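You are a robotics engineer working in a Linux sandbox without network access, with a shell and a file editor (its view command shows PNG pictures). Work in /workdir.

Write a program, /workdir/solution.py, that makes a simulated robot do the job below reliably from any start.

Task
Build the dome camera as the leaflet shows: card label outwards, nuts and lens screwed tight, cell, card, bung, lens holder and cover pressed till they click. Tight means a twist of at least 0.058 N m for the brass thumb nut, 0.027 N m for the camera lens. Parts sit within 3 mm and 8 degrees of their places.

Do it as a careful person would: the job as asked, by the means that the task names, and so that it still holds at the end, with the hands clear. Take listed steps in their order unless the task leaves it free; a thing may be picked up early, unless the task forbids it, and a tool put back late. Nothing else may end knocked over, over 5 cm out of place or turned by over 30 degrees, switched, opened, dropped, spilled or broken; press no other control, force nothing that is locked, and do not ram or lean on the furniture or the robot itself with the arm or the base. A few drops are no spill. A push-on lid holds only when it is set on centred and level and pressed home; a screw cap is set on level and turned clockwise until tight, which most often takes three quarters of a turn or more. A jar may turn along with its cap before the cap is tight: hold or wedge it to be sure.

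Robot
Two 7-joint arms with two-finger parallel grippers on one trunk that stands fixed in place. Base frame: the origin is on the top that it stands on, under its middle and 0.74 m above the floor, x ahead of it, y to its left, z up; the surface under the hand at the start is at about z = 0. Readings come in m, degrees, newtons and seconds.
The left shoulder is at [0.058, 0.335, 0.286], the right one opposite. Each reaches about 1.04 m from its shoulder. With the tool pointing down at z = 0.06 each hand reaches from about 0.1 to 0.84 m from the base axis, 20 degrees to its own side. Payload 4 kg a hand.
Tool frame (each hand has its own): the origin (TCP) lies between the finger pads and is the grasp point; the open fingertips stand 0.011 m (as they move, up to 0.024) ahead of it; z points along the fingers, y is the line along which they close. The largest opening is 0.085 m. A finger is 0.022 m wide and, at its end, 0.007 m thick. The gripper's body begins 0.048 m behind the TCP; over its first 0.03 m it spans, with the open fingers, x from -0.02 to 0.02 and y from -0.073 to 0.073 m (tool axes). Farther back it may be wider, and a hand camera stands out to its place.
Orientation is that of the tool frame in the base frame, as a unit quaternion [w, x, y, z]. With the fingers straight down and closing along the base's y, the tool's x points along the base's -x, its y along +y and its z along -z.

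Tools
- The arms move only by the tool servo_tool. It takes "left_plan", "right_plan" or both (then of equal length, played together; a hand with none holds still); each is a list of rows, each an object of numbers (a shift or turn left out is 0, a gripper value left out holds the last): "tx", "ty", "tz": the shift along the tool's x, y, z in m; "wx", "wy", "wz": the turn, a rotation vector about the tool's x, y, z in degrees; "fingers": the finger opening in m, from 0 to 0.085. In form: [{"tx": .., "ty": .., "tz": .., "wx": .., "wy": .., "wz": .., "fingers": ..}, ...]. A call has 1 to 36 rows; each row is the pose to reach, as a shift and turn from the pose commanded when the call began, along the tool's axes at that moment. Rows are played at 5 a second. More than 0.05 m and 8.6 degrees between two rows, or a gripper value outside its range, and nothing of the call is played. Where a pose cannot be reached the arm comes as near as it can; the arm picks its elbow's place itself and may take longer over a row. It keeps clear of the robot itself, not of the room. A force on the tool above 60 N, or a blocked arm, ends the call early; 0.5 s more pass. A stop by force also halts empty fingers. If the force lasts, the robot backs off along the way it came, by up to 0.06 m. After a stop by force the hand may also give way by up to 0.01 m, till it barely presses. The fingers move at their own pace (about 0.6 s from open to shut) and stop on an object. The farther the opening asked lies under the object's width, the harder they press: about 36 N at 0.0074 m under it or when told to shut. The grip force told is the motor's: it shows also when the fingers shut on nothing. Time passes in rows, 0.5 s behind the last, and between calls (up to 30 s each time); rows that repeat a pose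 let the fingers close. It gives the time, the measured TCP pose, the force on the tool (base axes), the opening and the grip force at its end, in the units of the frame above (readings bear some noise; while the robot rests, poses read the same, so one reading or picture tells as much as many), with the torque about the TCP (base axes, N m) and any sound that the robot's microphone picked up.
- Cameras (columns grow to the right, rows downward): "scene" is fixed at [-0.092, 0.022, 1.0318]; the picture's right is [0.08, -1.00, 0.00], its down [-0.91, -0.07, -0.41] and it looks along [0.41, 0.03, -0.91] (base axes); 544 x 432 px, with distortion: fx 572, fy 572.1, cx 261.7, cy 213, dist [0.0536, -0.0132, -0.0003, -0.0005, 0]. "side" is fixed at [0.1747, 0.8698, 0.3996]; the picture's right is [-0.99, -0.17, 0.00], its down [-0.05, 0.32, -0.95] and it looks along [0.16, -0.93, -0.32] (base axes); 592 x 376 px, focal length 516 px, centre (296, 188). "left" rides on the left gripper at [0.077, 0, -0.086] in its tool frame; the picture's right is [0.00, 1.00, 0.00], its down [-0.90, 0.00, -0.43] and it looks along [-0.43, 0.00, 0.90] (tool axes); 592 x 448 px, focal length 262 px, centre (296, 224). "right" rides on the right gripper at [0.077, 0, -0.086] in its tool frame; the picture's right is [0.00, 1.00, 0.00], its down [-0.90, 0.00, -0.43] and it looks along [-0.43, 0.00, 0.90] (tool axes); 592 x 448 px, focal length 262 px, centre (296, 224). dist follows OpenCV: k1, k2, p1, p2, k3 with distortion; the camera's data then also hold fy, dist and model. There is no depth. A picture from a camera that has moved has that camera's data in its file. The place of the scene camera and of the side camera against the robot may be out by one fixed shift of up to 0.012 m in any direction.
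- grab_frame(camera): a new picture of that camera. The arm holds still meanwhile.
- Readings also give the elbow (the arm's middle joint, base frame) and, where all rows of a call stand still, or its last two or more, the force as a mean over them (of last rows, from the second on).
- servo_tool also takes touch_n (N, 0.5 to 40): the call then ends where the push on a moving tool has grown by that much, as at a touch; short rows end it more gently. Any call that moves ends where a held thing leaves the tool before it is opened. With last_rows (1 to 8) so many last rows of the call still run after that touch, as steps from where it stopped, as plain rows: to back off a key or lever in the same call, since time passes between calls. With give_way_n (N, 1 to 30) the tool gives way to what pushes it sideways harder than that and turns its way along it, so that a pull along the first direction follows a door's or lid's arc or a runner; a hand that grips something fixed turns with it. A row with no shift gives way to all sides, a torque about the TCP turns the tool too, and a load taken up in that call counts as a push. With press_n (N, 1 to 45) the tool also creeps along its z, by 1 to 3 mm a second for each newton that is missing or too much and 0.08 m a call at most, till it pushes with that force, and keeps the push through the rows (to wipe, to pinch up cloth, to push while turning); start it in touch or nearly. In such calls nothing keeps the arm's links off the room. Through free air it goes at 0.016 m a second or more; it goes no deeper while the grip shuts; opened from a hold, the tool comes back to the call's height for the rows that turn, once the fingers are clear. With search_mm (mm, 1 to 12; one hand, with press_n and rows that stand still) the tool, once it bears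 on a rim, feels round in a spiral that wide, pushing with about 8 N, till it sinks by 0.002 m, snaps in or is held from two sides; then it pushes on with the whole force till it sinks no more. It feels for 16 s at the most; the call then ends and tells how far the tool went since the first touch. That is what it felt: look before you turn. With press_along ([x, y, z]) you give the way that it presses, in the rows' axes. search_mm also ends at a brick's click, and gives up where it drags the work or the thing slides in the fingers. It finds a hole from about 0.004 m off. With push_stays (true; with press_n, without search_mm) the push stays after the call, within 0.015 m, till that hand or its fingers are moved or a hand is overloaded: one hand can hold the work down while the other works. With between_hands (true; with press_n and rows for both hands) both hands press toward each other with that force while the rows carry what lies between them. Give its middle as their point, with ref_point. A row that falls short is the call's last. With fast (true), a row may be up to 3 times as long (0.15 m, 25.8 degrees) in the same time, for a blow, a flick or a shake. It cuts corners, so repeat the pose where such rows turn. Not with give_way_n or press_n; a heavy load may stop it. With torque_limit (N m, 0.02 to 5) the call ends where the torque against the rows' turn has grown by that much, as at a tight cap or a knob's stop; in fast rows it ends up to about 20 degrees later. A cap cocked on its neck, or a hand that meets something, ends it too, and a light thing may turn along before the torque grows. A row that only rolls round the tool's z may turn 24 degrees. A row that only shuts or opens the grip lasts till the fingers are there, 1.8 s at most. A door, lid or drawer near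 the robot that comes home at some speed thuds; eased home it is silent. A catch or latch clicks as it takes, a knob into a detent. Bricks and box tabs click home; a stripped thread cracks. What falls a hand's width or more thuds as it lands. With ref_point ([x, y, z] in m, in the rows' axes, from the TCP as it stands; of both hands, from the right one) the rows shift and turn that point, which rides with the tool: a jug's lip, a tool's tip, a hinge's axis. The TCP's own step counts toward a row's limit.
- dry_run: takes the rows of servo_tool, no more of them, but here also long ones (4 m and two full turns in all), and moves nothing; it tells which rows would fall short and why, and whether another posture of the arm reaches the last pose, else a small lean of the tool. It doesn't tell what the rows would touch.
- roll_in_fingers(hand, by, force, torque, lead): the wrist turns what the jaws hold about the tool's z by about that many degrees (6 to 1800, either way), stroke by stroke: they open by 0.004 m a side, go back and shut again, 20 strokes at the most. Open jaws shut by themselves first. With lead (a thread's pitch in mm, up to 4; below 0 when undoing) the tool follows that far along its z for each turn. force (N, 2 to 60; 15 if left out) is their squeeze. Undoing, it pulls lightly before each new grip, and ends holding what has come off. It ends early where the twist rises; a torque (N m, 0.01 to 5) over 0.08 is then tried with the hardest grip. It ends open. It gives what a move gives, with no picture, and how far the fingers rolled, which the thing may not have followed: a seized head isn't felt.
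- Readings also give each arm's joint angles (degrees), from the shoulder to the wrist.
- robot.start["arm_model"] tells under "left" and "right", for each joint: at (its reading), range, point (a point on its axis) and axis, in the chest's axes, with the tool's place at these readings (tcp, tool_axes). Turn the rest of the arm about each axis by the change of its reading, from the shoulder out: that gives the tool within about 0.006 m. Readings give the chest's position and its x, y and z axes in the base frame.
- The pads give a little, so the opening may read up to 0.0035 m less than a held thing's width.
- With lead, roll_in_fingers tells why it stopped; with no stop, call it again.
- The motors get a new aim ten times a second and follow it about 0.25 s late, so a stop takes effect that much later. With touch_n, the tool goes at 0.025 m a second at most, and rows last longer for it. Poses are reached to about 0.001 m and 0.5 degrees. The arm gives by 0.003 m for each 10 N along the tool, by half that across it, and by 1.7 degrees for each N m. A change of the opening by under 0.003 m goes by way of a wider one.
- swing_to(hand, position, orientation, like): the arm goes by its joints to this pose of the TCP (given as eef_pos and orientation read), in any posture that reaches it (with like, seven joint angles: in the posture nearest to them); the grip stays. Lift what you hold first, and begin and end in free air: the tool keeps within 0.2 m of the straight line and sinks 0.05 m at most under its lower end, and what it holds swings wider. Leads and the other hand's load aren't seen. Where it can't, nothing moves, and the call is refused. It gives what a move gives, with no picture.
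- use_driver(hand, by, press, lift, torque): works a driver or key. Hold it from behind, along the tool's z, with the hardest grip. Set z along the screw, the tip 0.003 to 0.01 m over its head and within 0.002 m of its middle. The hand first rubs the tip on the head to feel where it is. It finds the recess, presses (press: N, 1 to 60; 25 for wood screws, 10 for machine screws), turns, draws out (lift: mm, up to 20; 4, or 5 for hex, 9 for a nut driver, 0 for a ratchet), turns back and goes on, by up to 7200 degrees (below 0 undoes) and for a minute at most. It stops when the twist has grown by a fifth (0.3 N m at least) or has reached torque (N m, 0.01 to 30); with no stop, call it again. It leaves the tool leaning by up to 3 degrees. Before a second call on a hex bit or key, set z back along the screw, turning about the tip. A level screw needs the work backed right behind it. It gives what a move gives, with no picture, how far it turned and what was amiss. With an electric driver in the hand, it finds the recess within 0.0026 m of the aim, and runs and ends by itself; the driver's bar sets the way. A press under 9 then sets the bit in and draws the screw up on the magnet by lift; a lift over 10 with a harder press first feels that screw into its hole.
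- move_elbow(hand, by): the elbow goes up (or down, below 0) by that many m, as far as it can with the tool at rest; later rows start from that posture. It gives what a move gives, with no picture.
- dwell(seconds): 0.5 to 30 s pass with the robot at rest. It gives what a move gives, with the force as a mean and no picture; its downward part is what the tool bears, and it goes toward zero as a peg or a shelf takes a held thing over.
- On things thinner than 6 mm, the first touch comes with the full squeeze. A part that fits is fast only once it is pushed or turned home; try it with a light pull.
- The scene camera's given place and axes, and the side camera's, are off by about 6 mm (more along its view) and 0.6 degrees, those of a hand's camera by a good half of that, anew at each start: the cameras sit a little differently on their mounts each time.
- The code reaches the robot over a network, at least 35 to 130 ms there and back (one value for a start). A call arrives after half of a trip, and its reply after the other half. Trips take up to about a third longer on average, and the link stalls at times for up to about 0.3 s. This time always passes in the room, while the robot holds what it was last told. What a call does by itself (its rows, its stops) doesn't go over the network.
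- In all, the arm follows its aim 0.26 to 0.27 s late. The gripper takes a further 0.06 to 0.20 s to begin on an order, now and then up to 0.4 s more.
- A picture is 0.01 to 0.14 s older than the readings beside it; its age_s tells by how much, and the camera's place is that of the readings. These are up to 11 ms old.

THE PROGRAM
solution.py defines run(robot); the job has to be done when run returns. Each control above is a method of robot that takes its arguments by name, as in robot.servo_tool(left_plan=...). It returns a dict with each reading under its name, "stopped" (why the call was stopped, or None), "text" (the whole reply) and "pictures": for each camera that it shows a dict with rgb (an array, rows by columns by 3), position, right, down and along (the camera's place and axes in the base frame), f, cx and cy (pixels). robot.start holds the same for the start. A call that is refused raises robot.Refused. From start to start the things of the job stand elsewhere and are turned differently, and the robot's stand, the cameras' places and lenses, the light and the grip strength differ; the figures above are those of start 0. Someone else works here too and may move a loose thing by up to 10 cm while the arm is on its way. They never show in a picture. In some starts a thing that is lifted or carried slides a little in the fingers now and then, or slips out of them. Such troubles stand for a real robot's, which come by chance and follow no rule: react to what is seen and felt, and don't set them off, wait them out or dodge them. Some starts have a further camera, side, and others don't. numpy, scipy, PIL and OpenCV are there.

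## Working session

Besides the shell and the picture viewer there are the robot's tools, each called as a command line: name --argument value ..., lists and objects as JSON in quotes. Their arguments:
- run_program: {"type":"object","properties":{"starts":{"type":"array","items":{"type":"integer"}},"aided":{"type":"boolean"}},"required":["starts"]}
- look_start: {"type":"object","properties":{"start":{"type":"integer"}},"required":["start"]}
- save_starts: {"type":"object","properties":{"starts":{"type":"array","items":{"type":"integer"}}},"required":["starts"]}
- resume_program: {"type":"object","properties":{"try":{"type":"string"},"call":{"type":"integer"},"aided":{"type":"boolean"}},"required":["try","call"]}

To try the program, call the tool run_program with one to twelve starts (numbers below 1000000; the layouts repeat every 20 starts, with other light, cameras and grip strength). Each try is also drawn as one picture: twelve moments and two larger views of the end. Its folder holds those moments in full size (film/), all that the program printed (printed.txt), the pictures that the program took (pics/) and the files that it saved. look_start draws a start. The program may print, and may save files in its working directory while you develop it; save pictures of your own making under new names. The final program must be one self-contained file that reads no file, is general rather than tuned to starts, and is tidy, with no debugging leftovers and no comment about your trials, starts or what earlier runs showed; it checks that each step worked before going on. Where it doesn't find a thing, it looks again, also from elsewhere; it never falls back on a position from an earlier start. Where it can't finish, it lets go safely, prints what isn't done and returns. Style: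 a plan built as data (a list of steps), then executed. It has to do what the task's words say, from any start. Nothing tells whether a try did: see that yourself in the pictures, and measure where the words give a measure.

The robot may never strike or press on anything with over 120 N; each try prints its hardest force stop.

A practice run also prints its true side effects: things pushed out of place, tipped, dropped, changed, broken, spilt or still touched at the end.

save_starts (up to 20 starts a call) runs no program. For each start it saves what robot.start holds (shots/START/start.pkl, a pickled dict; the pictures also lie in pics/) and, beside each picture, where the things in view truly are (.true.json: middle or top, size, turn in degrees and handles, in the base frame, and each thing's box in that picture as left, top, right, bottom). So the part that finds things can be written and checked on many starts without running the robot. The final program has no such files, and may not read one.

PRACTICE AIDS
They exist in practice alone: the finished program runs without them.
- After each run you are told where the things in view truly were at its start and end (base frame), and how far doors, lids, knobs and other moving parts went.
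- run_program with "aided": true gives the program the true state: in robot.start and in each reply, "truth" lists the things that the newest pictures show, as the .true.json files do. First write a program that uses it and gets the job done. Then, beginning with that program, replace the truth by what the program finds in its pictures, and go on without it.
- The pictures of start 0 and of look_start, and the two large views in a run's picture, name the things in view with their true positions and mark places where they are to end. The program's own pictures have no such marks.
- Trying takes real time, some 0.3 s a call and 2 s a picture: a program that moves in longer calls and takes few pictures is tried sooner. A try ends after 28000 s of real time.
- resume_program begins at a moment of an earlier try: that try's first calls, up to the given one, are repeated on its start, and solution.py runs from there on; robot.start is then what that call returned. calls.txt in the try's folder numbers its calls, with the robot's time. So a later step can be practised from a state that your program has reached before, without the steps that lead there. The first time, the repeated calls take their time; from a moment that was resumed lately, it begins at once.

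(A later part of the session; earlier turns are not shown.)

```bash
cd /workdir; ./lx 021_start204 "=== STEP 14" 42
```

```text
# === STEP 14 lens call 886 t 2078.5
# identify 2 views: lens [ 441.7 -119.3 18.5] tilt 0 yaw 0.0 s 0.62 ERR [ 0.7 -0.3 -0.5] true tilt 0 yaw 82
# seated no
# choose left grasp [ 441.7 -119.3 42.3] yaw 120 tilt 0 goal [ 0. 0. 48.2] yaw 120 tilt 0
# shift_of [-0.7 1.1 0. ] score 0.48 ERR [ 0. 0.9 -0.5] true tilt 0 yaw 82
901 t2099 l 1 touch_n: 4 p [ 441.9 -117.6 42.5] yaw 120.3 tilt 0.3 F [0.0, -0.2, -0.2] Tz 0.02 op 31.6 g 0 
# take width 19.9 foot 8.0
907 t2106 l 1 touch_n: 12 p [ 441.5 -116.6 62.6] yaw 120.2 tilt 0.1 F [0.1, 1.5, 0.2] Tz 0.01 op 19.9 g 40 
# follow_base [320.5 -69. 0. ] yaw -0.62 score 0.34
913 t2115 l 7 touch_n: 3 p [320.4 -68.7 89.4] yaw 119.7 tilt 0.1 F [-0.5, 0.8, -1.1] Tz -0.05 op 19.9 g 39 S3: touch 
914 t2132 l 5 press_n: 6, search_mm: 3 p [327.1 -71.4 85.6] yaw 120.3 tilt 0.1 F [-1.9, 1.7, 6.7] Tz 0.01 op 19.9 g 40 went: [0.0067, -0.0029, -0.0002], heard: pop went: [0.0067, -0.0029, -0
915 t2134 l 6 press_n: 2 p [327.2 -71.1 85.9] yaw 119.3 tilt 0.3 F [-2.6, -0.7, 2.8] Tz 0.0 op 19.9 g 40 
916 t2182 roll_ l 0 by: 720, torque: 0.07, lead: 0.5 p [327.3 -71.9 85.7] yaw -60.8 tilt 0.4 F [-0.5, 0.0, 0.4] Tz 0.01 op 29.1 g 0 fingers rolled: 720.0, strokes: 5
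919 t2241 roll_ l 0 by: 720, torque: 0.07, lead: 0.5 p [327.4 -72. 85.8] yaw -60.9 tilt 0.1 F [0.2, -0.3, 0.8] Tz 0.02 op 30.5 g 0 fingers rolled: 720.0, strokes: 5
922 t2310 roll_ l 0 by: 720, torque: 0.07, lead: 0.5 p [322.9 -70.5 92.7] yaw -78.6 tilt 0.5 F [-1.1, 0.2, 0.4] Tz 0.0 op 30.5 g 0 fingers rolled: 720.0, strokes: 7
924 t2337 roll_ l 0 by: 720, torque: 0.07, lead: 0.5 p [317.4 -71. 86. ] yaw -22.6 tilt 1.1 F [-0.5, -0.4, -0.2] Tz 0.01 op 29.5 g 0 TIGHT fingers rolled: 173.0, strokes: 3
# follow_base [326.6 -70.6 0. ] yaw -1.50 score 0.19
# TROUBLE in confirm : it is not seen in its place
# RECOVER
# search missing []
#
# recover done
# identify 2 views: lens [328.6 -69.6 58.7] tilt 0 yaw 118.5 s 0.00 ERR [17.6 1.4 -4.3] true tilt 6 yaw -29
# scout 1
# identify 2 views: lens [284.4 -77.6 23.9] tilt 90 yaw -135.0 s 0.05 ERR [-26.6 -6.6 -39.1] true tilt 6 yaw -29
# scout 2
# search missing []
#
# identify 2 views: lens [310.3 -69.9 63.3] tilt 0 yaw 0.0 s 0.38 ERR [-0.7 1.1 0.3] true tilt 6 yaw -29
# seated no
# choose left grasp [310.3 -69.9 87.1] yaw 120 tilt 0 goal [ 0. 0. 48.2] yaw 120 tilt 0
# shift_of [ 0.4 -1. 0. ] score 0.38 ERR [-0.3 0.1 0.3] true tilt 6 yaw -29
973 t2405 l 1 touch_n: 4 p [309.5 -70.7 86.5] yaw 120.3 tilt 0.1 F [-0.1, 0.5, -0.5] Tz 0.01 op 31.5 g 0 
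# take width 20.3 foot 52.8
977 t2410 l 1 touch_n: 12 p [309.9 -71.4 107.1] yaw 120.3 tilt 0.0 F [0.6, -0.2, 0.2] Tz -0.03 op 20.3 g 40 
# follow_base [326.7 -70.6 0. ] yaw -1.76 score 0.24
986 t2421 l 7 touch_n: 3 p [327.1 -71. 87.4] yaw 118.2 tilt 0.2 F [0.7, -0.6, 0.6] Tz -0.03 op 20.0 g 39 S6: touch 
987 t2438 l 5 press_n: 6, search_mm: 3 p [323.1 -74.2 86.8] yaw 119.7 tilt 0.5 F [-0.4, -1.5, 4.7] Tz -0.03 op 19.7 g 40 went: [-0.0042, -0.003, -0.0003] went: [-0.0042, -0.003, -0.0003]
988 t2455 l 5 press_n: 6, search_mm: 5 p [321.7 -64. 86.3] yaw 119.8 tilt 0.8 F [0.3, 0.2, 6.3] Tz 0.0 op 19.7 g 40 went: [-0.0014, 0.0098, -0.0005] went: [-0.0014, 0.0098, -0.0005]
# TROUBLE in insert : it does not find its socket
# RECOVER
989 t2457 l 1 touch_n: 12 p [321.1 -64.1 106.6] yaw 119.9 tilt 0.9 F [-0.2, 0.7, -1.0] Tz 0.03 op 19.7 g 39 
```

```bash
cd /workdir; ./lg 021_start201 "DROPPING card" 75 190 "PIC|dwell|^[0-9]+ t[0-9]+ (servo|swing) . [0-9]+ p .*op 8[45]|TROUBLE in (travel|bring|insert)|^# +cpu|recover done|seated|search missing" | sed -E 's/ F \[/ F[/; s/servo //' | head -44; grep -E "^# (choose|identify.*card|shift_of)" runs/021_start201/log.txt | sed -E 's/ +/ /g' | awk '/card/{f=1} f' | grep -E "choose" | head -11 | cut -c1-150
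```

```text
# DROPPING card [224. 138. 93.]
256 t474 r 2 p [224. 138.3 93. ] yaw -90.3 tilt 0.5 F[0.2, -0.6, -1.1] Tz 0.02 op 14.2 g 0 
257 t475 r 2 p [224. 138.3 93. ] yaw -90.3 tilt 0.5 F[0.1, -0.9, 0.6] Tz 0.03 op 0.0 g 20 
# RECOVER
258 t477 r 2 p [224. 138.4 93. ] yaw -90.3 tilt 0.5 F[0.0, -0.1, -0.2] Tz -0.04 op 1.9 g 0 
259 t478 r 2 p [223.9 139.5 153.3] yaw -90.3 tilt 0.6 F[0.5, -0.4, -0.3] Tz 0.0 op 1.9 g 0 
# scout 2 cpu 0.4
# identify 2 views: card [273.7 171.4 34.9] tilt 0 yaw 90.8 s 0.30 ERR [67.7 32.4 25.9] true tilt 90 yaw -90 cpu 4.4
# identify 4 views: card [275.3 171.6 34.9] tilt 0 yaw -90.0 s 0.11 ERR [69.3 32.6 25.9] true tilt 90 yaw -90 cpu 8.7
# scout 1 cpu 0.2
# identify 2 views: card [278.7 122.1 22.4] tilt 30 yaw -75.5 s 0.25 ERR [ 72.7 -16.9 13.4] true tilt 90 yaw -90 cpu 8.3
# scout 2 cpu 0.4
# identify 2 views: card [205.8 138.5 9.2] tilt 90 yaw -0.3 s 0.54 ERR [-0.2 -0.5 0.2] true tilt 90 yaw -90 cpu 1.9
# choose right grasp [214.8 138.5 32.8] yaw 180 tilt 0 goal [132.7 30.7 75. ] yaw -89 tilt 45 RELAY cpu 0.4
304 t645 r 7 p [212.7 138.5 93. ] yaw 179.7 tilt 0.3 F[0.2, 0.2, -0.5] Tz 0.0 op 36.4 g 0 
305 t646 r 2 p [214.4 139.4 38.7] yaw 179.7 tilt 0.4 F[0.5, 0.5, 0.6] Tz -0.01 op 36.4 g 0 
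# shift_of [-0.7 0.2 0. ] score 0.58 ERR [-0.9 -0.2 0.2] true tilt 90 yaw -90 cpu 0.0
308 t648 r 1 p [213.8 139.7 39.1] yaw 179.7 tilt 0.3 F[0.3, -0.4, -0.4] Tz -0.03 op 36.4 g 0 
309 t649 r 1 p [213.6 138.6 40.2] yaw 179.7 tilt 0.3 F[-0.8, -0.1, 0.2] Tz -0.02 op 36.4 g 0 
310 t650 r 1 {'touch_n': 4} p [213.4 138.7 32.7] yaw 179.7 tilt 0.3 F[0.1, -0.7, -0.5] Tz -0.02 op 36.4 g 0 
311 t651 r 1 p [213.6 138.8 33. ] yaw 179.7 tilt 0.3 F[0.4, 0.2, 0.0] Tz 0.01 op 36.4 g 0 
312 t652 r 2 p [213.6 138.8 33. ] yaw 179.7 tilt 0.3 F[0.6, 0.6, -0.6] Tz 0.01 op 27.7 g 0 
313 t654 r 4 {'touch_n': 1.5} p [213.5 138.5 32. ] yaw 179.7 tilt 0.3 F[-0.1, 0.5, 0.8] Tz 0.01 op 27.7 g 0 S4: touch  S4: touch
314 t655 r 2 p [213.8 139.3 33.8] yaw 179.7 tilt 0.5 F[0.0, -0.4, 4.4] Tz -0.01 op 0.1 g 15 
# TROUBLE in take : it is not between the fingers
# RECOVER
315 t657 r 2 p [213.8 139.3 34. ] yaw 179.5 tilt 0.3 F[-0.5, -0.1, -0.3] Tz -0.01 op 0.1 g 3 
316 t658 r 2 p [214.5 142.4 58.1] yaw 179.5 tilt 1.1 F[1.5, 1.9, 4.2] Tz 0.02 op 3.4 g 0 S2: the held thing left the tool  S2: the held thing left the tool; the commanded pose is now 
# identify 2 views: card [210.8 139. 9.2] tilt 90 yaw 2.3 s 0.54 ERR [ 0.8 -0. 0.2] true tilt 90 yaw -87 cpu 3.9
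# choose right grasp [219.8 139.4 32.8] yaw 2 tilt 0 goal [132.7 30.7 75. ] yaw -89 tilt 45 RELAY cpu 0.3
324 t673 r 5 p [210.9 133.5 128.1] yaw -67.2 tilt 0.2 F[-0.2, -0.5, -0.6] Tz -0.01 op 35.6 g 0 
325 t675 r 6 p [217.3 136.4 128.7] yaw -20.8 tilt 0.2 F[-0.7, 0.2, -0.6] Tz 0.02 op 35.6 g 0 
326 t676 r 4 p [219.6 139.3 96.8] yaw 2.4 tilt 0.2 F[-0.8, -1.4, 0.1] Tz -0.02 op 35.6 g 0 
327 t677 r 2 p [220.1 137.4 41.8] yaw 2.4 tilt 0.3 F[0.3, -0.2, -0.6] Tz 0.0 op 35.6 g 0 
# shift_of [-0.8 0.3 0. ] score 0.52 ERR [0.1 0.3 0.2] true tilt 90 yaw -87 cpu 0.0
330 t680 r 1 p [219.5 138.6 42.4] yaw 2.4 tilt 0.2 F[-0.3, 0.2, -0.1] Tz -0.01 op 35.6 g 0 
331 t680 r 1 p [219.8 139.7 41. ] yaw 2.4 tilt 0.2 F[-0.3, -0.2, 0.3] Tz 0.0 op 35.6 g 0 
332 t681 r 1 p [219.4 138.6 40. ] yaw 2.4 tilt 0.2 F[0.2, 0.1, -0.5] Tz 0.01 op 35.6 g 0 
333 t682 r 1 p [218.9 139.9 39. ] yaw 2.3 tilt 0.2 F[1.0, 0.3, -1.1] Tz 0.02 op 35.6 g 0 
334 t683 r 1 {'touch_n': 4} p [219.7 138.8 31.3] yaw 2.3 tilt 0.1 F[0.2, 0.5, -0.1] Tz 0.01 op 35.6 g 0 
335 t684 r 1 p [219.7 139. 31.5] yaw 2.4 tilt 0.2 F[0.0, -0.4, -0.4] Tz -0.01 op 35.6 g 0 
336 t685 r 1 p [218.7 139.4 31.4] yaw 2.3 tilt 0.2 F[0.0, -0.4, -0.3] Tz 0.0 op 35.6 g 0 
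337 t686 r 1 p [219.1 140.7 33.5] yaw 2.4 tilt 0.2 F[-0.2, 0.7, -0.4] Tz -0.03 op 35.6 g 0 
338 t686 r 1 p [219.1 140.6 33.5] yaw 2.4 tilt 0.2 F[0.4, 0.2, -0.5] Tz 0.01 op 35.6 g 0 
# choose right grasp [207.5 229.6 52.6] yaw -90 tilt 0 goal [-46.6 0. 16. ] yaw 0 tilt 0 cpu 0.1
# choose right grasp [214.8 138.5 32.8] yaw 180 tilt 0 goal [132.7 30.7 75. ] yaw -89 tilt 45 RELAY cpu 0.4
# choose right grasp [219.8 139.4 32.8] yaw 2 tilt 0 goal [132.7 30.7 75. ] yaw -89 tilt 45 RELAY cpu 0.3
# choose right grasp [219.7 141.2 32.8] yaw -178 tilt 0 goal [132.7 30.7 75. ] yaw -89 tilt 45 RELAY cpu 0.5
# choose right grasp [219.7 139.1 32.8] yaw 1 tilt 0 goal [132.7 30.7 75. ] yaw -89 tilt 45 RELAY cpu 0.5
# choose right grasp [220.7 143. 32.8] yaw -177 tilt 0 goal [132.7 30.7 75. ] yaw -89 tilt 45 RELAY cpu 0.5
# choose right grasp [221.6 137.8 32.8] yaw 3 tilt 0 goal [132.7 30.7 75. ] yaw -89 tilt 45 RELAY cpu 0.4
# choose right grasp [222. 138.9 32.8] yaw -177 tilt 0 goal [132.7 30.7 75. ] yaw -89 tilt 45 RELAY cpu 0.4
# choose right grasp [221.7 138.7 32.8] yaw 3 tilt 0 goal [132.7 30.7 75. ] yaw -89 tilt 45 RELAY cpu 0.4
# choose right grasp [221.7 138.7 32.8] yaw -177 tilt 0 goal [132.7 30.7 75. ] yaw -89 tilt 45 RELAY cpu 0.5
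# choose right grasp [287.2 144.2 34.2] yaw -90 tilt 0 goal [ 0. 0. 20.] yaw 0 tilt 0 cpu 0.1
```

```bash
cd /workdir; for s in 204 205 208 211 214; do echo == $s; awk '/=== STEP 3/{f=1} /=== STEP 4/{f=0} f' runs/021_start$s/log.txt | grep -E "^# (choose|identify|DROP|take|lower|press|TROUBLE in (take|choose|fasten|locate|hand_over))|left the tool" | sed -E 's/ +/ /g; s/# //; s/ cpu.*//' | head -19 | cut -c1-170; done
```

```text
== 204
identify 2 views: card [254.9 180.5 24.3] tilt 0 yaw 0.0 s 0.62 ERR [-0.1 0.5 0.3] true tilt 0 yaw -90
choose right grasp [254.9 180.5 52.6] yaw -90 tilt 0 goal [-46.6 0. 16. ] yaw 0 tilt 0
take width 2.0 foot 8.3
247 t457 servo r 11 p [281.2 -15.7 96.8] yaw -89.8 tilt 0.3 F [0.0, -0.7, 0.5] Tz -0.01 op 0.1 g 32 j3 -34 j7 9 stopped in row 10 (right hand): the held thing left the to
TROUBLE in travel : the right arm did not get through: stopped in row 10 (right hand): the held thing left the tool; the commanded pose is now the measured one
TROUBLE in bring : the right arm did not get through: stopped in row 10 (right hand): the held thing left the tool; the commanded pose is now the measured one
TROUBLE in insert : the right arm did not get through: stopped in row 10 (right hand): the held thing left the tool; the commanded pose is now the measured one
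identify 2 views: card [315. 84.3 34.8] tilt 25 yaw -179.6 s 0.23 ERR [38. 2.3 10.8] true tilt 0 yaw -90
identify 2 views: card [365.7 89.5 28. ] tilt 140 yaw 0.0 s 0.23 ERR [88.7 7.5 4. ] true tilt 0 yaw -90
identify 4 views: card [355.5 84.4 20. ] tilt 90 yaw -105.0 s 0.12 ERR [78.5 2.4 -4. ] true tilt 0 yaw -90
identify 2 views: card [276.4 81.7 24. ] tilt 0 yaw -0.3 s 0.48 ERR [-0.6 -0.3 0. ] true tilt 0 yaw -90
choose right grasp [276.4 81.7 52.3] yaw -90 tilt 0 goal [-46.6 0. 16. ] yaw 0 tilt 0
take width 2.2 foot 8.0
identify 2 views: card [286.2 81. 9.2] tilt 90 yaw 0.1 s 0.60 ERR [-0.8 0. 0.2] true tilt 90 yaw -90
choose right grasp [277.2 81. 32.8] yaw -180 tilt 0 goal [100.5 60.2 75. ] yaw 90 tilt 45 RELAY
take width 23.9 foot 9.1
take width 2.6 foot 75.5
lower foot 24.1 latched False
press foot 18.8 latched False
== 205
identify 2 views: card [254.8 279.8 24.3] tilt 0 yaw 0.0 s 0.60 ERR [-0.2 -0.2 0.3] true tilt 0 yaw -90
choose right grasp [254.8 279.8 52.6] yaw -90 tilt 0 goal [-46.6 0. 16. ] yaw 0 tilt 0
take width 2.0 foot 8.3
DROPPING card [261. 258. 93.]
identify 2 views: card [261.1 257.3 24. ] tilt 0 yaw 0.8 s 0.52 ERR [0.1 0.3 0. ] true tilt 0 yaw -90
identify 2 views: card [261.1 257.3 24. ] tilt 0 yaw 0.0 s 0.51 ERR [0.1 0.3 0. ] true tilt 0 yaw -90
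choose right grasp [261.1 257.3 52.3] yaw -90 tilt 0 goal [-46.6 0. 16. ] yaw 0 tilt 0
take width 2.0 foot 8.0
lower foot 20.9 latched False
press foot 19.5 latched False
press foot 15.6 latched True
press foot 15.5 latched True
== 208
identify 2 views: card [258.2 278.2 24. ] tilt 0 yaw 0.0 s 0.56 ERR [-1.8 -1.8 -1. ] true tilt 0 yaw -90
choose right grasp [258.2 278.2 52.3] yaw -90 tilt 0 goal [-46.6 0. 16. ] yaw 0 tilt 0
take width 2.0 foot 8.0
DROPPING card [264. 256. 95.]
identify 2 views: card [330.6 223.1 35. ] tilt 9 yaw 88.0 s 0.31 ERR [ 64.6 -61.9 15. ] true tilt 90 yaw -96
identify 4 views: card [326.1 212.1 26.6] tilt 65 yaw -178.9 s 0.16 ERR [ 60.1 -72.9 6.6] true tilt 90 yaw -96
identify 2 views: card [206.3 73.7 24. ] tilt 0 yaw 0.0 s 0.21 ERR [ -59.7 -211.3 4. ] true tilt 90 yaw -96
identify 4 views: card [206.3 85.6 20. ] tilt 140 yaw -180.0 s 0.17 ERR [ -59.7 -199.4 -0. ] true tilt 90 yaw -96
identify 2 views: card [350.3 218.9 24. ] tilt 0 yaw 90.0 s 0.00 ERR [ 84.3 -66.1 4. ] true tilt 90 yaw -96
identify 2 views: card [310.2 194.2 26.4] tilt 120 yaw 0.0 s 0.23 ERR [ 44.2 -90.8 6.4] true tilt 90 yaw -96
identify 4 views: card [311.7 190.3 26.4] tilt 120 yaw -178.6 s 0.22 ERR [ 45.7 -94.7 6.4] true tilt 90 yaw -96
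identify 2 views: card [265.7 286.9 24.3] tilt 0 yaw 0.0 s 0.37 ERR [-0.3 1.9 4.3] true tilt 90 yaw -96
choose right grasp [265.7 286.9 52.6] yaw 90 tilt 0 goal [-46.6 0. 16. ] yaw 0 tilt 0
take width 2.3 foot 8.3
lower foot 28.2 latched False
press foot 26.8 latched False
press foot 12.8 latched False
press foot 12.1 latched False
press foot 11.8 latched False
== 211
identify 2 views: card [254.8 179.9 24.3] tilt 0 yaw 0.0 s 0.64 ERR [-0.2 -0.1 0.3] true tilt 0 yaw -90
choose right grasp [254.8 179.9 52.6] yaw -90 tilt 0 goal [-46.6 0. 16. ] yaw 0 tilt 0
take width 2.0 foot 8.3
DROPPING card [263. 155. 94.]
identify 2 views: card [326.4 122.2 34.9] tilt 0 yaw 90.0 s 0.18 ERR [ 71.4 -32.8 17.9] true tilt 90 yaw -122
identify 2 views: card [363.1 102.9 28. ] tilt 140 yaw -180.0 s 0.23 ERR [108.1 -52.1 11. ] true tilt 90 yaw -122
identify 4 views: card [361.9 100.6 28. ] tilt 40 yaw 0.2 s 0.17 ERR [106.9 -54.4 11. ] true tilt 90 yaw -122
identify 2 views: card [315.3 109.6 33.3] tilt 30 yaw 170.2 s 0.27 ERR [ 60.3 -45.4 16.3] true tilt 90 yaw -122
identify 4 views: card [315.9 109.7 33.3] tilt 30 yaw 179.5 s 0.14 ERR [ 60.9 -45.3 16.3] true tilt 90 yaw -122
identify 2 views: card [311.3 89.3 28. ] tilt 140 yaw -179.8 s 0.18 ERR [ 56.3 -65.7 11. ] true tilt 90 yaw -122
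identify 2 views: card [522.5 135.8 16. ] tilt 0 yaw 0.0 s 0.15 ERR [267.5 -19.2 -1. ] true tilt 90 yaw -122
identify 2 views: card [347.2 110.6 20. ] tilt 90 yaw 0.0 s 0.24 ERR [ 92.2 -44.4 3. ] true tilt 90 yaw -122
identify 4 views: card [334.3 106.3 33.3] tilt 30 yaw 86.0 s 0.10 ERR [ 79.3 -48.7 16.3] true tilt 90 yaw -122
identify 2 views: card [331.1 320.6 16. ] tilt 0 yaw -118.0 s 0.15 ERR [ 76.1 165.6 -1. ] true tilt 90 yaw -122
identify 2 views: card [363.1 89.1 34.9] tilt 0 yaw 0.0 s 0.26 ERR [108.1 -65.9 17.9] true tilt 90 yaw -122
identify 4 views: card [356. 82.4 20. ] tilt 90 yaw -90.0 s 0.14 ERR [101. -72.6 3. ] true tilt 90 yaw -122
identify 2 views: card [270.6 360.6 16. ] tilt 0 yaw 45.0 s 0.06 ERR [ 15.6 205.6 -1. ] true tilt 90 yaw -122
identify 2 views: card [264.9 319.1 22.4] tilt 30 yaw -89.3 s 0.23 ERR [ 9.9 164.1 5.4] true tilt 90 yaw -122
identify 2 views: card [372.7 310.5 24. ] tilt 0 yaw -90.0 s 0.17 ERR [117.7 155.5 7. ] true tilt 90 yaw -122
== 214
identify 2 views: card [254.6 380. 24.3] tilt 0 yaw 0.0 s 0.67 ERR [-0.4 -0. 0.3] true tilt 0 yaw -90
choose right grasp [254.6 375.8 52.3] yaw -90 tilt 10 goal [-46.6 0. 16. ] yaw 0 tilt 0
take width 2.0 foot 8.3
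DROPPING card [264. 320. 95.]
identify 2 views: card [204.7 207.6 24. ] tilt 0 yaw 0.0 s 0.11 ERR [ -60.3 -143.4 4. ] true tilt 90 yaw -93
identify 2 views: card [203.7 104.6 24. ] tilt 0 yaw 0.0 s 0.14 ERR [ -61.3 -246.4 4. ] true tilt 90 yaw -93
identify 2 views: card [204.9 247.3 24. ] tilt 0 yaw 0.0 s 0.18 ERR [ -60.1 -103.7 4. ] true tilt 90 yaw -93
identify 2 views: card [307.1 297.1 22.6] tilt 80 yaw -180.0 s 0.14 ERR [ 42.1 -53.9 2.6] true tilt 90 yaw -93
identify 2 views: card [194.2 177.2 9.2] tilt 90 yaw 90.0 s 0.12 ERR [ -70.8 -173.8 -10.8] true tilt 90 yaw -93
identify 2 views: card [363.1 295.5 28. ] tilt 40 yaw 0.0 s 0.29 ERR [ 98.1 -55.5 8. ] true tilt 90 yaw -93
identify 4 views: card [364.5 278.6 24. ] tilt 0 yaw 13.7 s 0.12 ERR [ 99.5 -72.4 4. ] true tilt 90 yaw -93
identify 2 views: card [264.2 351. 19.9] tilt 90 yaw -147.4 s 0.55 ERR [-0.8 -0. -0.1] true tilt 90 yaw -93
identify 2 views: card [264.2 351. 19.9] tilt 90 yaw -147.4 s 0.58 ERR [-0.8 -0. -0.1] true tilt 90 yaw -93
TROUBLE in choose : no hand can take hold of it
identify 2 views: card [264.2 351. 19.9] tilt 90 yaw -147.4 s 0.58 ERR [-0.8 -0. -0.1] true tilt 90 yaw -93
TROUBLE in choose : no hand can take hold of it
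identify 2 views: card [264.2 351. 19.9] tilt 90 yaw -147.4 s 0.59 ERR [-0.8 -0. -0.1] true tilt 90 yaw -93
TROUBLE in choose : no hand can take hold of it
identify 2 views: card [264.2 351. 19.9] tilt 90 yaw -147.4 s 0.59 ERR [-0.8 -0. -0.1] true tilt 90 yaw -93
```

```bash
cd /workdir; for s in 021_start201 021_start204 020*; do s=$(basename $(ls -d runs/$s | head -1)); echo == $s; grep -A2 "touch_n': 1.5" runs/$s/log.txt | grep -vE "^--|^#|PIC|dwell" | sed -E 's/ +/ /g; s/servo //; s/ j3.*//; s/Tz [-0-9.]+ //' | awk '{print}' | grep -E "op (2[0-9]|0|1|3)\." | cut -c1-130 | head -19; done 2>/dev/null | head -44
```

```text
== 021_start201
313 t654 r 4 {'touch_n': 1.5} p [213.5 138.5 32. ] yaw 179.7 tilt 0.3 F [-0.1, 0.5, 0.8] op 27.7 g 0
314 t655 r 2 p [213.8 139.3 33.8] yaw 179.7 tilt 0.5 F [0.0, -0.4, 4.4] op 0.1 g 15
340 t689 r 4 {'touch_n': 1.5} p [218.7 140.7 31.7] yaw 2.4 tilt 0.2 F [-0.4, -0.2, 0.7] op 27.6 g 0
341 t690 r 2 p [218.8 141.6 33.8] yaw 2.3 tilt 0.1 F [0.0, -0.5, 4.0] op 0.0 g 16
365 t726 r 4 {'touch_n': 1.5} p [219.5 139.6 31.9] yaw -178.5 tilt 0.1 F [0.5, 0.0, 0.1] op 28.4 g 0
366 t727 r 2 p [219.7 140.5 33.7] yaw -178.5 tilt 0.3 F [0.1, -0.1, 4.4] op 0.0 g 15
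389 t761 r 4 {'touch_n': 1.5} p [219.3 139.5 32. ] yaw 1.0 tilt 0.4 F [0.9, 0.4, 0.6] op 28.4 g 0
390 t762 r 2 p [219.4 140.6 33.9] yaw 1.0 tilt 0.3 F [0.1, -0.8, 3.5] op 0.0 g 15
411 t790 r 4 {'touch_n': 1.5} p [217.5 142.8 31.8] yaw -177.4 tilt 0.2 F [-0.2, 0.3, 0.3] op 27.8 g 0
412 t792 r 2 p [217.7 143.8 34. ] yaw -177.4 tilt 0.2 F [0.1, -0.1, 4.3] op 0.0 g 15
436 t828 r 4 {'touch_n': 1.5} p [221.6 138.7 31.9] yaw 2.7 tilt 0.0 F [0.6, 0.1, -0.2] op 27.8 g 0
437 t834 r 2 p [221.8 139.1 33.9] yaw 2.9 tilt 0.3 F [0.4, 0.0, 3.1] op 0.0 g 5
458 t866 r 4 {'touch_n': 1.5} p [220.1 139.2 31.7] yaw -177.5 tilt 0.0 F [0.9, 0.3, -0.1] op 27.7 g 0
459 t868 r 2 p [220.3 139.7 34. ] yaw -177.5 tilt 0.1 F [0.8, 0.1, 4.1] op 0.0 g 15
481 t896 r 4 {'touch_n': 1.5} p [220.5 140.4 32. ] yaw 2.7 tilt 0.3 F [-0.5, -0.4, 1.0] op 28.5 g 0
482 t898 r 2 p [220.3 140. 33.9] yaw 2.7 tilt 0.4 F [0.1, 0.4, 4.0] op 0.3 g 15
503 t930 r 4 {'touch_n': 1.5} p [219.4 138.4 31.9] yaw -177.4 tilt 0.2 F [0.3, 0.4, 0.2] op 27.7 g 0
504 t932 r 2 p [219.8 138.8 34.1] yaw -177.4 tilt 0.0 F [1.1, -0.7, 5.0] op 0.0 g 15
== 021_start204
336 t720 r 4 {'touch_n': 1.5} p [276.5 80.8 32.1] yaw -179.9 tilt 0.3 F [0.7, -0.2, 0.5] op 28.1 g 0
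337 t722 r 2 p [276.5 80.8 32.4] yaw -179.9 tilt 0.3 F [0.0, 0.6, 2.1] op 23.9 g 40
== 020_start0
259 t347 r 8 {'touch_n': 1.5} p [400. 92.5 32.2] yaw -179.0 tilt 0.0 F [-0.3, 0.2, 1.3] op 27.1 g 0
260 t349 r 3 p [399.9 92.5 32.5] yaw -179.0 tilt 0.0 F [0.1, -0.3, 0.8] op 23.7 g 3
261 t350 r 3 p [399.9 92.4 32.5] yaw -179.0 tilt 0.0 F [-0.1, 0.6, 0.0] op 23.7 g 15
282 t372 r 8 {'touch_n': 1.5} p [397.5 92.2 31.9] yaw -179.1 tilt 0.0 F [-0.6, -0.9, 1.3] op 27.7 g 0
283 t375 r 8 {'press_n': 5.0} p [397.6 92.3 31.6] yaw -179.1 tilt 0.0 F [-2.0, -1.5, 5.7] op 28.2 g 0
284 t376 r 3 {'press_n': 5.0} p [398. 92.5 32. ] yaw -179.1 tilt 0.2 F [1.1, -1.0, 3.4] op 24.2 g 35
303 t395 r 8 {'touch_n': 1.5} p [398.6 92.8 32.2] yaw -179.7 tilt 0.0 F [-0.5, 0.1, 0.5] op 26.7 g 0
304 t397 r 8 {'press_n': 5.0} p [398.6 92.9 31.9] yaw -179.7 tilt 0.0 F [-1.9, -2.2, 5.4] op 26.7 g 0
305 t399 r 3 {'press_n': 5.0} p [398.9 92.8 32.2] yaw -179.7 tilt 0.0 F [-1.1, -0.6, 4.6] op 23.8 g 6
323 t418 r 8 {'touch_n': 1.5} p [398.9 92.7 32.1] yaw -179.7 tilt 0.0 F [-0.5, -0.2, 0.3] op 26.7 g 0
324 t420 r 3 p [398.8 92.8 32.2] yaw -179.7 tilt 0.0 F [0.0, 0.2, 0.8] op 23.8 g 5
325 t420 r 2 p [399.5 92.5 39.3] yaw -179.7 tilt 0.0 F [-0.3, 0.0, -0.7] op 23.8 g 4
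346 t442 r 8 {'touch_n': 1.5} p [399. 92.1 31.9] yaw -179.7 tilt 0.0 F [0.2, -1.0, 0.1] op 27.5 g 0
347 t445 r 8 {'press_n': 12.0} p [399. 92.4 31.5] yaw -179.7 tilt 0.1 F [-2.4, -3.6, 11.9] op 28.0 g 2
348 t446 r 3 {'press_n': 12.0} p [399.3 93.5 32. ] yaw -179.7 tilt 0.2 F [-1.7, -1.5, 12.2] op 24.1 g 34
366 t464 r 8 {'touch_n': 1.5} p [398. 93.3 31.8] yaw -179.5 tilt 0.0 F [-0.2, -0.2, 0.6] op 28.4 g 0
367 t466 r 3 p [397.8 93.2 32.2] yaw -179.5 tilt 0.1 F [-0.2, -0.7, 0.4] op 24.0 g 33
368 t467 r 2 p [398.7 93.3 40. ] yaw -179.5 tilt 0.1 F [0.4, 0.3, -0.1] op 24.0 g 33
385 t484 r 8 {'touch_n': 1.5} p [398.2 93.2 31.9] yaw -178.7 tilt 0.2 F [0.3, 0.4, 0.6] op 27.6 g 0
```

```bash
cd /workdir; for s in 201 209 211 216; do echo == $s; awk '/DROPPING lamp/{f=1} /=== STEP 14/{f=0} f' runs/021_start$s/log.txt | grep -E "^# (choose|identify|DROP|take|scout|TROUBLE in (take|choose|fasten|locate|hand_over))|left the tool" | sed -E 's/ +/ /g; s/# //; s/ cpu.*//' | head -12 | cut -c1-170; done; cat dev/v2.py
```

```text
== 201
DROPPING lamp ring [281. -87. 80.]
scout 2
scout 4
identify 2 views: lamp ring [281.6 -85.2 17.2] tilt 0 yaw 0.0 s 0.16 ERR [ -0.4 1.8 -10.8] true tilt 46 yaw -95
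scout 18
scout 17
scout 18
scout 18
TROUBLE in locate : the lamp ring is not to be found
== 209
DROPPING lamp ring [333. -91. 77.]
scout 3
scout 5
scout 18
scout 17
scout 17
scout 18
TROUBLE in locate : the lamp ring is not to be found
== 211
DROPPING lamp ring [ 332. -162. 76.]
scout 2
identify 2 views: lamp ring [ 314.2 -156.7 15.3] tilt 8 yaw 0.4 s 0.68 ERR [0.2 0.3 1.3] true tilt 7 yaw -90
identify 2 views: lamp ring [ 314.2 -156.7 15.3] tilt 8 yaw 0.4 s 0.69 ERR [0.2 0.3 1.3] true tilt 7 yaw -90
choose right grasp [ 313.9 -159.2 32.6] yaw -90 tilt 8 goal [130.4 -0.5 9.5] yaw -90 tilt 0 STAGING
take width 49.8 foot 12.2
identify 2 views: lamp ring [449.9 -68.7 12.7] tilt 0 yaw -90.1 s 0.81 ERR [-0.1 0.3 1.7] true tilt 0 yaw -90
choose right grasp [449.8 -68.7 29.6] yaw 180 tilt 0 goal [ 0. 0. 47.3] yaw 0 tilt 0
take width 50.0 foot 9.5
== 216
DROPPING lamp ring [ 333. -261. 76.]
scout 2
identify 2 views: lamp ring [ 332.8 -260.5 11.2] tilt 0 yaw -0.5 s 0.65 ERR [-0.2 0.5 0.2] true tilt 0 yaw -91
choose right grasp [ 332.8 -260.5 30.1] yaw -105 tilt 0 goal [ 0. 0. 47.3] yaw 0 tilt 0
take width 48.1 foot 8.0
# v2.py RUN:regex ... : shows the close views of logged identify lines with the refitted model
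from vx import *
import re
cv2.setNumThreads(1)
IM=[];LB=[];KINDS={k.name:k for k in KIT}
for arg in sys.argv[1:]:
    run,pat=arg.split(':');ms,mk,ck=dataset2(run);run='/workdir/runs/'+run;byi={m['index']:m for m in ms};pics=[];cks={int(f[-6:-4]):pickle.load(open(f,'rb')) for f in glob.glob(run+'/ck*.pkl')}
    def bench_at(i):
        c=cks[i];b=Bench();b.set_base(Pose(c['mat']));b.base=Pose(*c['base']);up=lambda t:Part(KINDS[t[0]],Pose(t[1],t[2]),t[3],t[4])
        b.loose=[up(p) for p in c['loose']];b.fitted=[up(p) for p in c['fitted']];return b
    b=bench_at(min(cks))
    for l in open(run+'/log.txt'):
        m=re.match(r'\d+ PIC (\d+)',l)
        if m: pics.append(int(m[1]))
        m=re.match(r'# === STEP (\d+)',l)
        if m: b=bench_at(int(m[1]))
        m=re.match(r'# identify (\d) views: (.*?) \[(.*?)\] tilt (\d+) yaw (\S+) s (\S+)',l)
        if not m or not re.search(pat,re.sub(' +',' ',l)): continue
        k=KINDS[m[2]];c=np.array(m[3].split(),float)/1e3;vs=[mk(byi[i]) for i in pics[-int(m[1]):]]
        p=Finder([],b).identify(vs,Part(k,Pose(c-Z*k.height/2,turn(Z*float(m[5])*(int(m[4])<5)))))
        print(arg,m[2],m[6],'->',p.kind.name,p.middle,'t%d %.2f merit %.2f'%(p.pose.tilt,p.score,p.merit),[(v.match(p,np.zeros((1,3)))[:,0].round(2),round(float(np.linalg.norm(v.pose.at-p.middle)),2)) for v in vs])
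        IM+=[show(v,[p]*j,p.middle,max(.022,p.kind.radius*1.5),150) for v in (vs[0],vs[-1]) for j in (0,1)];LB+=['%s %.2f'%(p.kind.name,p.score),'t%d'%p.pose.tilt,'','']
mont(IM,'/workdir/v/a.png',8,LB)
```

```bash
cd /workdir; grep -B7 "TROUBLE in travel : the left arm did not" runs/021_start214/log.txt | grep -vE "PIC|dwell" | sed -E 's/ +/ /g; s/servo //; s/Tz [-0-9.]+ //' | cut -c1-250; grep -h DEVIATES runs/021_*/log.txt | wc -l; grep -h REFUSED runs/021_*/log.txt | cut -c1-150; ./lx 021_start205 "=== STEP 15" 22 | tail -17
```

```text
747 t1558 l 6 p [ 110.7 -205.4 63.4] yaw 119.7 tilt 0.2 F [-0.5, 0.0, 0.6] op 85.2 g 0 j3 -18 j7 -38 
# identify 2 views: nut [ 116.6 -210.5 5. ] tilt 0 yaw 0.0 s 0.52 ERR [ 0.6 -0.5 0. ] true tilt 0 yaw -108 cpu 0.3
# seated no cpu 0.0
# choose left grasp [ 116.6 -210.5 29.2] yaw -165 tilt 0 goal [-20. 20. 35.2] yaw -165 tilt 0 cpu 0.1
750 t1562 l 3 p [ 110.4 -205. 103.5] yaw 120.0 tilt 0.2 F [-0.5, 0.7, -1.1] op 25.5 g 0 j3 -19 j7 -37 left hand out of reach, approached as far as the arm can: row 2 (row 2: the arm would meet the other arm; short by 0.038 m and 0.0 degrees)
# TROUBLE in travel : the left arm did not get through: it fell short
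--
# RECOVER
751 t1563 l 2 p [ 110.4 -204.9 103.5] yaw 120.0 tilt 0.2 F [0.0, -0.9, 0.3] op 25.5 g 0 j3 -19 j7 -37 
752 t1564 l 2 p [ 110.4 -204.9 103.5] yaw 120.0 tilt 0.2 F [0.2, 0.3, -0.2] op 25.5 g 0 j3 -19 j7 -37 left hand out of reach, approached as far as the arm can: row 1 (row 1: the arm would meet the other arm; short by 0.03 m and 0.0 degrees)
# search missing []
# cpu 0.0
# recover done cpu 0.0
753 t1565 l 6 p [ 110.4 -204.9 103.4] yaw 120.0 tilt 0.2 F [-0.3, 0.0, -0.3] op 85.0 g 0 j3 -19 j7 -37 left hand out of reach, approached as far as the arm can: row 1 (row 1: the arm would meet the other arm; short by 0.022 m and 0.0 degrees)
# TROUBLE in travel : the left arm did not get through: it fell short
754 t1566 l 7 p [ 110.4 -204.9 103.4] yaw 120.0 tilt 0.2 F [0.0, 0.3, 0.0] op 85.0 g 0 j3 -19 j7 -37 left hand out of reach, approached as far as the arm can: row 1 (row 1: the arm would meet the other arm; short by 0.021 m and 0.0 degrees)
# TROUBLE in travel : the left arm did not get through: it fell short
755 t1567 l 6 p [ 110.4 -204.9 103.4] yaw 120.0 tilt 0.2 F [-0.4, 0.0, 0.0] op 85.0 g 0 j3 -19 j7 -37 left hand out of reach, approached as far as the arm can: row 1 (row 1: the arm would meet the other arm; short by 0.021 m and 0.0 degrees)
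# TROUBLE in travel : the left arm did not get through: it fell short
756 t1568 l 10 p [ 110.4 -204.9 103.4] yaw 120.0 tilt 0.2 F [0.9, 0.3, 0.2] op 85.0 g 0 j3 -19 j7 -37 left hand out of reach, approached as far as the arm can: row 1 (row 1: the arm would meet the other arm; short by 0.021 m and 0.0 degrees)
# TROUBLE in travel : the left arm did not get through: it fell short
757 t1569 l 8 p [ 110.4 -204.9 103.4] yaw 120.0 tilt 0.3 F [-0.1, -0.9, -0.1] op 85.0 g 0 j3 -19 j7 -37 left hand out of reach, approached as far as the arm can: row 1 (row 1: the arm would meet the other arm; short by 0.022 m and 0.0 degrees)
# TROUBLE in travel : the left arm did not get through: it fell short
758 t1570 l 8 p [ 110.4 -204.9 103.4] yaw 120.0 tilt 0.2 F [0.0, -0.1, -0.2] op 85.0 g 0 j3 -19 j7 -37 left hand out of reach, approached as far as the arm can: row 1 (row 1: the arm would meet the other arm; short by 0.022 m and 0.0 degrees)
# TROUBLE in travel : the left arm did not get through: it fell short
759 t1571 l 12 p [ 110.4 -204.9 103.4] yaw 120.0 tilt 0.2 F [-0.5, 0.0, -0.2] op 85.0 g 0 j3 -19 j7 -37 left hand out of reach, approached as far as the arm can: row 1 (row 1: the arm would meet the other arm; short by 0.022 m and 0.0 degrees)
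# TROUBLE in travel : the left arm did not get through: it fell short
760 t1572 l 5 p [ 110.4 -204.9 103.4] yaw 120.0 tilt 0.2 F [-0.1, -1.1, -0.4] op 85.0 g 0 j3 -19 j7 -37 left hand out of reach, approached as far as the arm can: row 1 (row 1: the arm would meet the other arm; short by 0.022 m and 0.0 degrees)
# TROUBLE in travel : the left arm did not get through: it fell short
--
813 t1835 l 6 p [ 110.7 -204.3 62.6] yaw 120.0 tilt 0.3 F [0.2, 0.1, -0.1] op 85.1 g 0 j3 -19 j7 -39 
# identify 2 views: nut [ 116.6 -210.4 5. ] tilt 0 yaw 0.0 s 0.52 ERR [ 0.6 -0.4 0. ] true tilt 0 yaw -108 cpu 0.3
# seated no cpu 0.0
# choose left grasp [ 116.6 -210.4 29.2] yaw 150 tilt 0 goal [21. 0. 35.2] yaw 150 tilt 0 cpu 0.1
816 t1838 l 7 p [ 111.8 -204. 117.7] yaw 120.0 tilt 0.3 F [0.5, -0.6, -0.7] op 25.6 g 0 j3 -20 j7 -37 left hand out of reach, approached as far as the arm can: row 2 (row 2: the arm would meet the other arm; short by 0.008 m and 0.0 degrees)
# TROUBLE in travel : the left arm did not get through: it fell short
# TROUBLE in take : the left arm did not get through: it fell short
# RECOVER
# search missing []
# cpu 0.0
# recover done cpu 0.0
817 t1840 l 4 p [ 111.8 -204. 117.4] yaw 119.9 tilt 0.3 F [0.2, 0.7, -0.1] op 85.3 g 0 j3 -20 j7 -37 left hand out of reach, approached as far as the arm can: row 1 (row 1: the arm would meet the other arm; short by 0.007 m and 0.0 degrees)
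# TROUBLE in travel : the left arm did not get through: it fell short
--
# follow_base [320.9 130. 0. ] yaw -0.07 score 0.42 cpu 1.8
# confirm ok ERR [-0.1 -0.1 0.2] true tilt 0 yaw -132 cpu 1.9
# === STEP 12 lens holder call 863 t 2075.1
864 t2081 l 15 p [ 179. -268.8 68.1] yaw 90.0 tilt 0.1 F [-0.8, -0.1, -0.5] op 85.2 g 0 j3 -24 j7 -3 
867 t2085 l 16 p [ 178.2 -272.1 124. ] yaw 119.5 tilt 0.2 F [0.1, 0.0, -0.6] op 85.2 g 0 j3 -20 j7 -28 left hand out of reach, approached as far as the arm can: row 7 (row 7: the arm would meet the robot's body; short by 0.001 m and 8.0 degrees)
# TROUBLE in travel : the left arm did not get through: it fell short
64
# REFUSED swing_to it found no way there; nothing moved
# REFUSED swing_to it found no way there; nothing moved
# REFUSED swing_to it found no way there; nothing moved
# REFUSED swing_to it found no way there; nothing moved
# REFUSED swing_to it found no way there; nothing moved
# REFUSED swing_to it found no way there; nothing moved
# REFUSED swing_to it found no way there; nothing moved
# REFUSED swing_to it found no way there; nothing moved
# REFUSED swing_to it found no way there; nothing moved
814 t1900 l 1 touch_n: 4 p [458.4 -81.3 36.9] yaw 120.0 tilt 0.3 F [0.1, -0.2, 1.0] Tz 0.0 op 42.6 g 0 
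# take width 29.9 foot 8.0
818 t1905 l 1 touch_n: 12 p [460. -81.5 55.9] yaw 120.0 tilt 0.8 F [-0.4, 0.3, -0.1] Tz 0.03 op 29.9 g 25 
# follow_base [321.5 29.3 0. ] yaw 0.65 score 0.39
827 t1917 l 12 touch_n: 3 p [320.6 28.6 98.7] yaw 120.4 tilt 0.4 F [-0.3, -0.7, 0.9] Tz -0.01 op 29.9 g 24 S4: touch 
828 t1934 l 5 press_n: 6, search_mm: 3 p [321. 27.4 98.6] yaw 121.8 tilt 0.3 F [0.9, 1.7, 5.3] Tz -0.03 op 29.9 g 25 went: [0.0006, -0.0014, -0.0001], heard: pop went: [0.0006, -0.0014, -0.0
829 t1951 l 5 press_n: 6, search_mm: 5 p [325.6 29.5 99.4] yaw 121.5 tilt 0.0 F [-3.6, 0.3, 7.4] Tz 0.0 op 29.9 g 24 went: [0.0043, 0.0023, 0.0009] went: [0.0043, 0.0023, 0.0009]
# TROUBLE in insert : it does not find its socket
# RECOVER
830 t1952 l 1 touch_n: 12 p [327.1 31. 106.1] yaw 121.4 tilt 0.3 F [0.2, -0.5, -0.2] Tz -0.02 op 29.9 g 25 
837 t1962 l 12 touch_n: 3 p [461.3 -81.5 37.5] yaw 119.9 tilt 0.1 F [0.2, 0.3, 0.2] Tz 0.04 op 29.9 g 24 S12: touch 
838 t1964 l 6 press_n: 1 p [460.5 -82.1 37.5] yaw 119.9 tilt 0.1 F [0.2, -0.3, 0.2] Tz -0.01 op 29.9 g 25 
# search missing []
#
# recover done
# identify 2 views: collar [461. -82.9 17. ] tilt 0 yaw 0.0 s 0.71 ERR [-0. 0.1 0. ] true tilt 0 yaw 13
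# seated no
```

```bash
cd /workdir; for d in runs/021_*; do echo -n "$d: "; awk '/=== STEP/{s=$4} /roll_/{ if (match($0,/p \[[^]]*\]/)) {split(substr($0,RSTART+3,RLENGTH-4),a," "); z[s]=a[3]}; if (match($0,/rolled.: [0-9.]+/)) r[s]+=substr($0,RSTART+9,RLENGTH-9); t[s]=($0~/twist/)?"T":"-" } END{for(i=9;i<=14;i++) if (i in z) printf "%d:%s/%d%s ", i,z[i],r[i],t[i]; print ""}' $d/log.txt; done; echo; grep -h "search_mm" runs/021_*/log.txt | grep -oE "touch': \[[^]]*\]" | sed -E 's/.*\[//; s/\]//; s/,//g' | awk '{d=sqrt($1*$1+$2*$2)*1000; printf "%.1f ", d}' | fold -w 200
```

```text
runs/021_start200: 9:64.2/2177T 10:63.6/2177T 11:64.8/2218T 14:83.6/1446T 
runs/021_start201: 9:64.5/2090T 10:63.9/2187T 11:63.6/2190T 
runs/021_start202: 9:63.9/2227T 10:64.2/2177T 11:64.3/2178T 14:82.8/1442T 
runs/021_start204: 9:63.8/2162T 10:64.9/2181T 11:64.3/2162T 14:86./2333T 
runs/021_start205: 9:63.8/2191T 10:64.4/2191T 11:64.3/2178T 14:83.5/1451T 
runs/021_start206: 
runs/021_start208: 9:63.7/2171T 10:64.5/2177T 11:63.8/2161T 14:83./1442T 
runs/021_start209: 9:64.6/2162T 10:64.8/2197T 11:64.8/2177T 
runs/021_start211: 9:63.5/2162T 10:63.6/2162T 11:64./2171T 14:82.9/1442T 
runs/021_start214: 9:65.4/2222T 10:64.4/2218T 11:64.7/2162T 14:82.9/1521T 
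runs/021_start216: 9:65.6/2218T 10:64.4/2171T 11:64.2/2208T 14:82.3/1442T 
runs/021_start217: 9:64.1/2177T 10:64.4/2188T 11:63.4/2171T 14:82.3/1442T 

0.4 1.5 0.7 3.7 3.4 1.9 1.7 1.7 0.5 0.5 1.0 0.5 3.0 1.3 0.4 1.9 2.9 2.0 0.3 2.6 2.3 1.1 7.3 5.2 9.9 1.7 3.1 2.6 2.0 5.6 2.3 11.1 4.0 2.0 2.8 4.1 0.4 2.0 0.3 1.5 1.4 2.1 3.0 2.5 1.5 4.9 1.6 4.2 2.1 3.1
 2.4 5.5 1.0 0.9 1.7 4.1 2.3 1.7 2.2 2.2 0.9 0.9 1.0 0.7 3.5 1.4 1.5 2.4 4.7 0.4 2.0 2.4 1.5 1.6 1.5 1.0 4.2 1.8 1.6 1.3 0.9 1.5 1.6 0.6 2.5 1.9 0.1 1.0 3.2 1.0 3.3 2.0 
```

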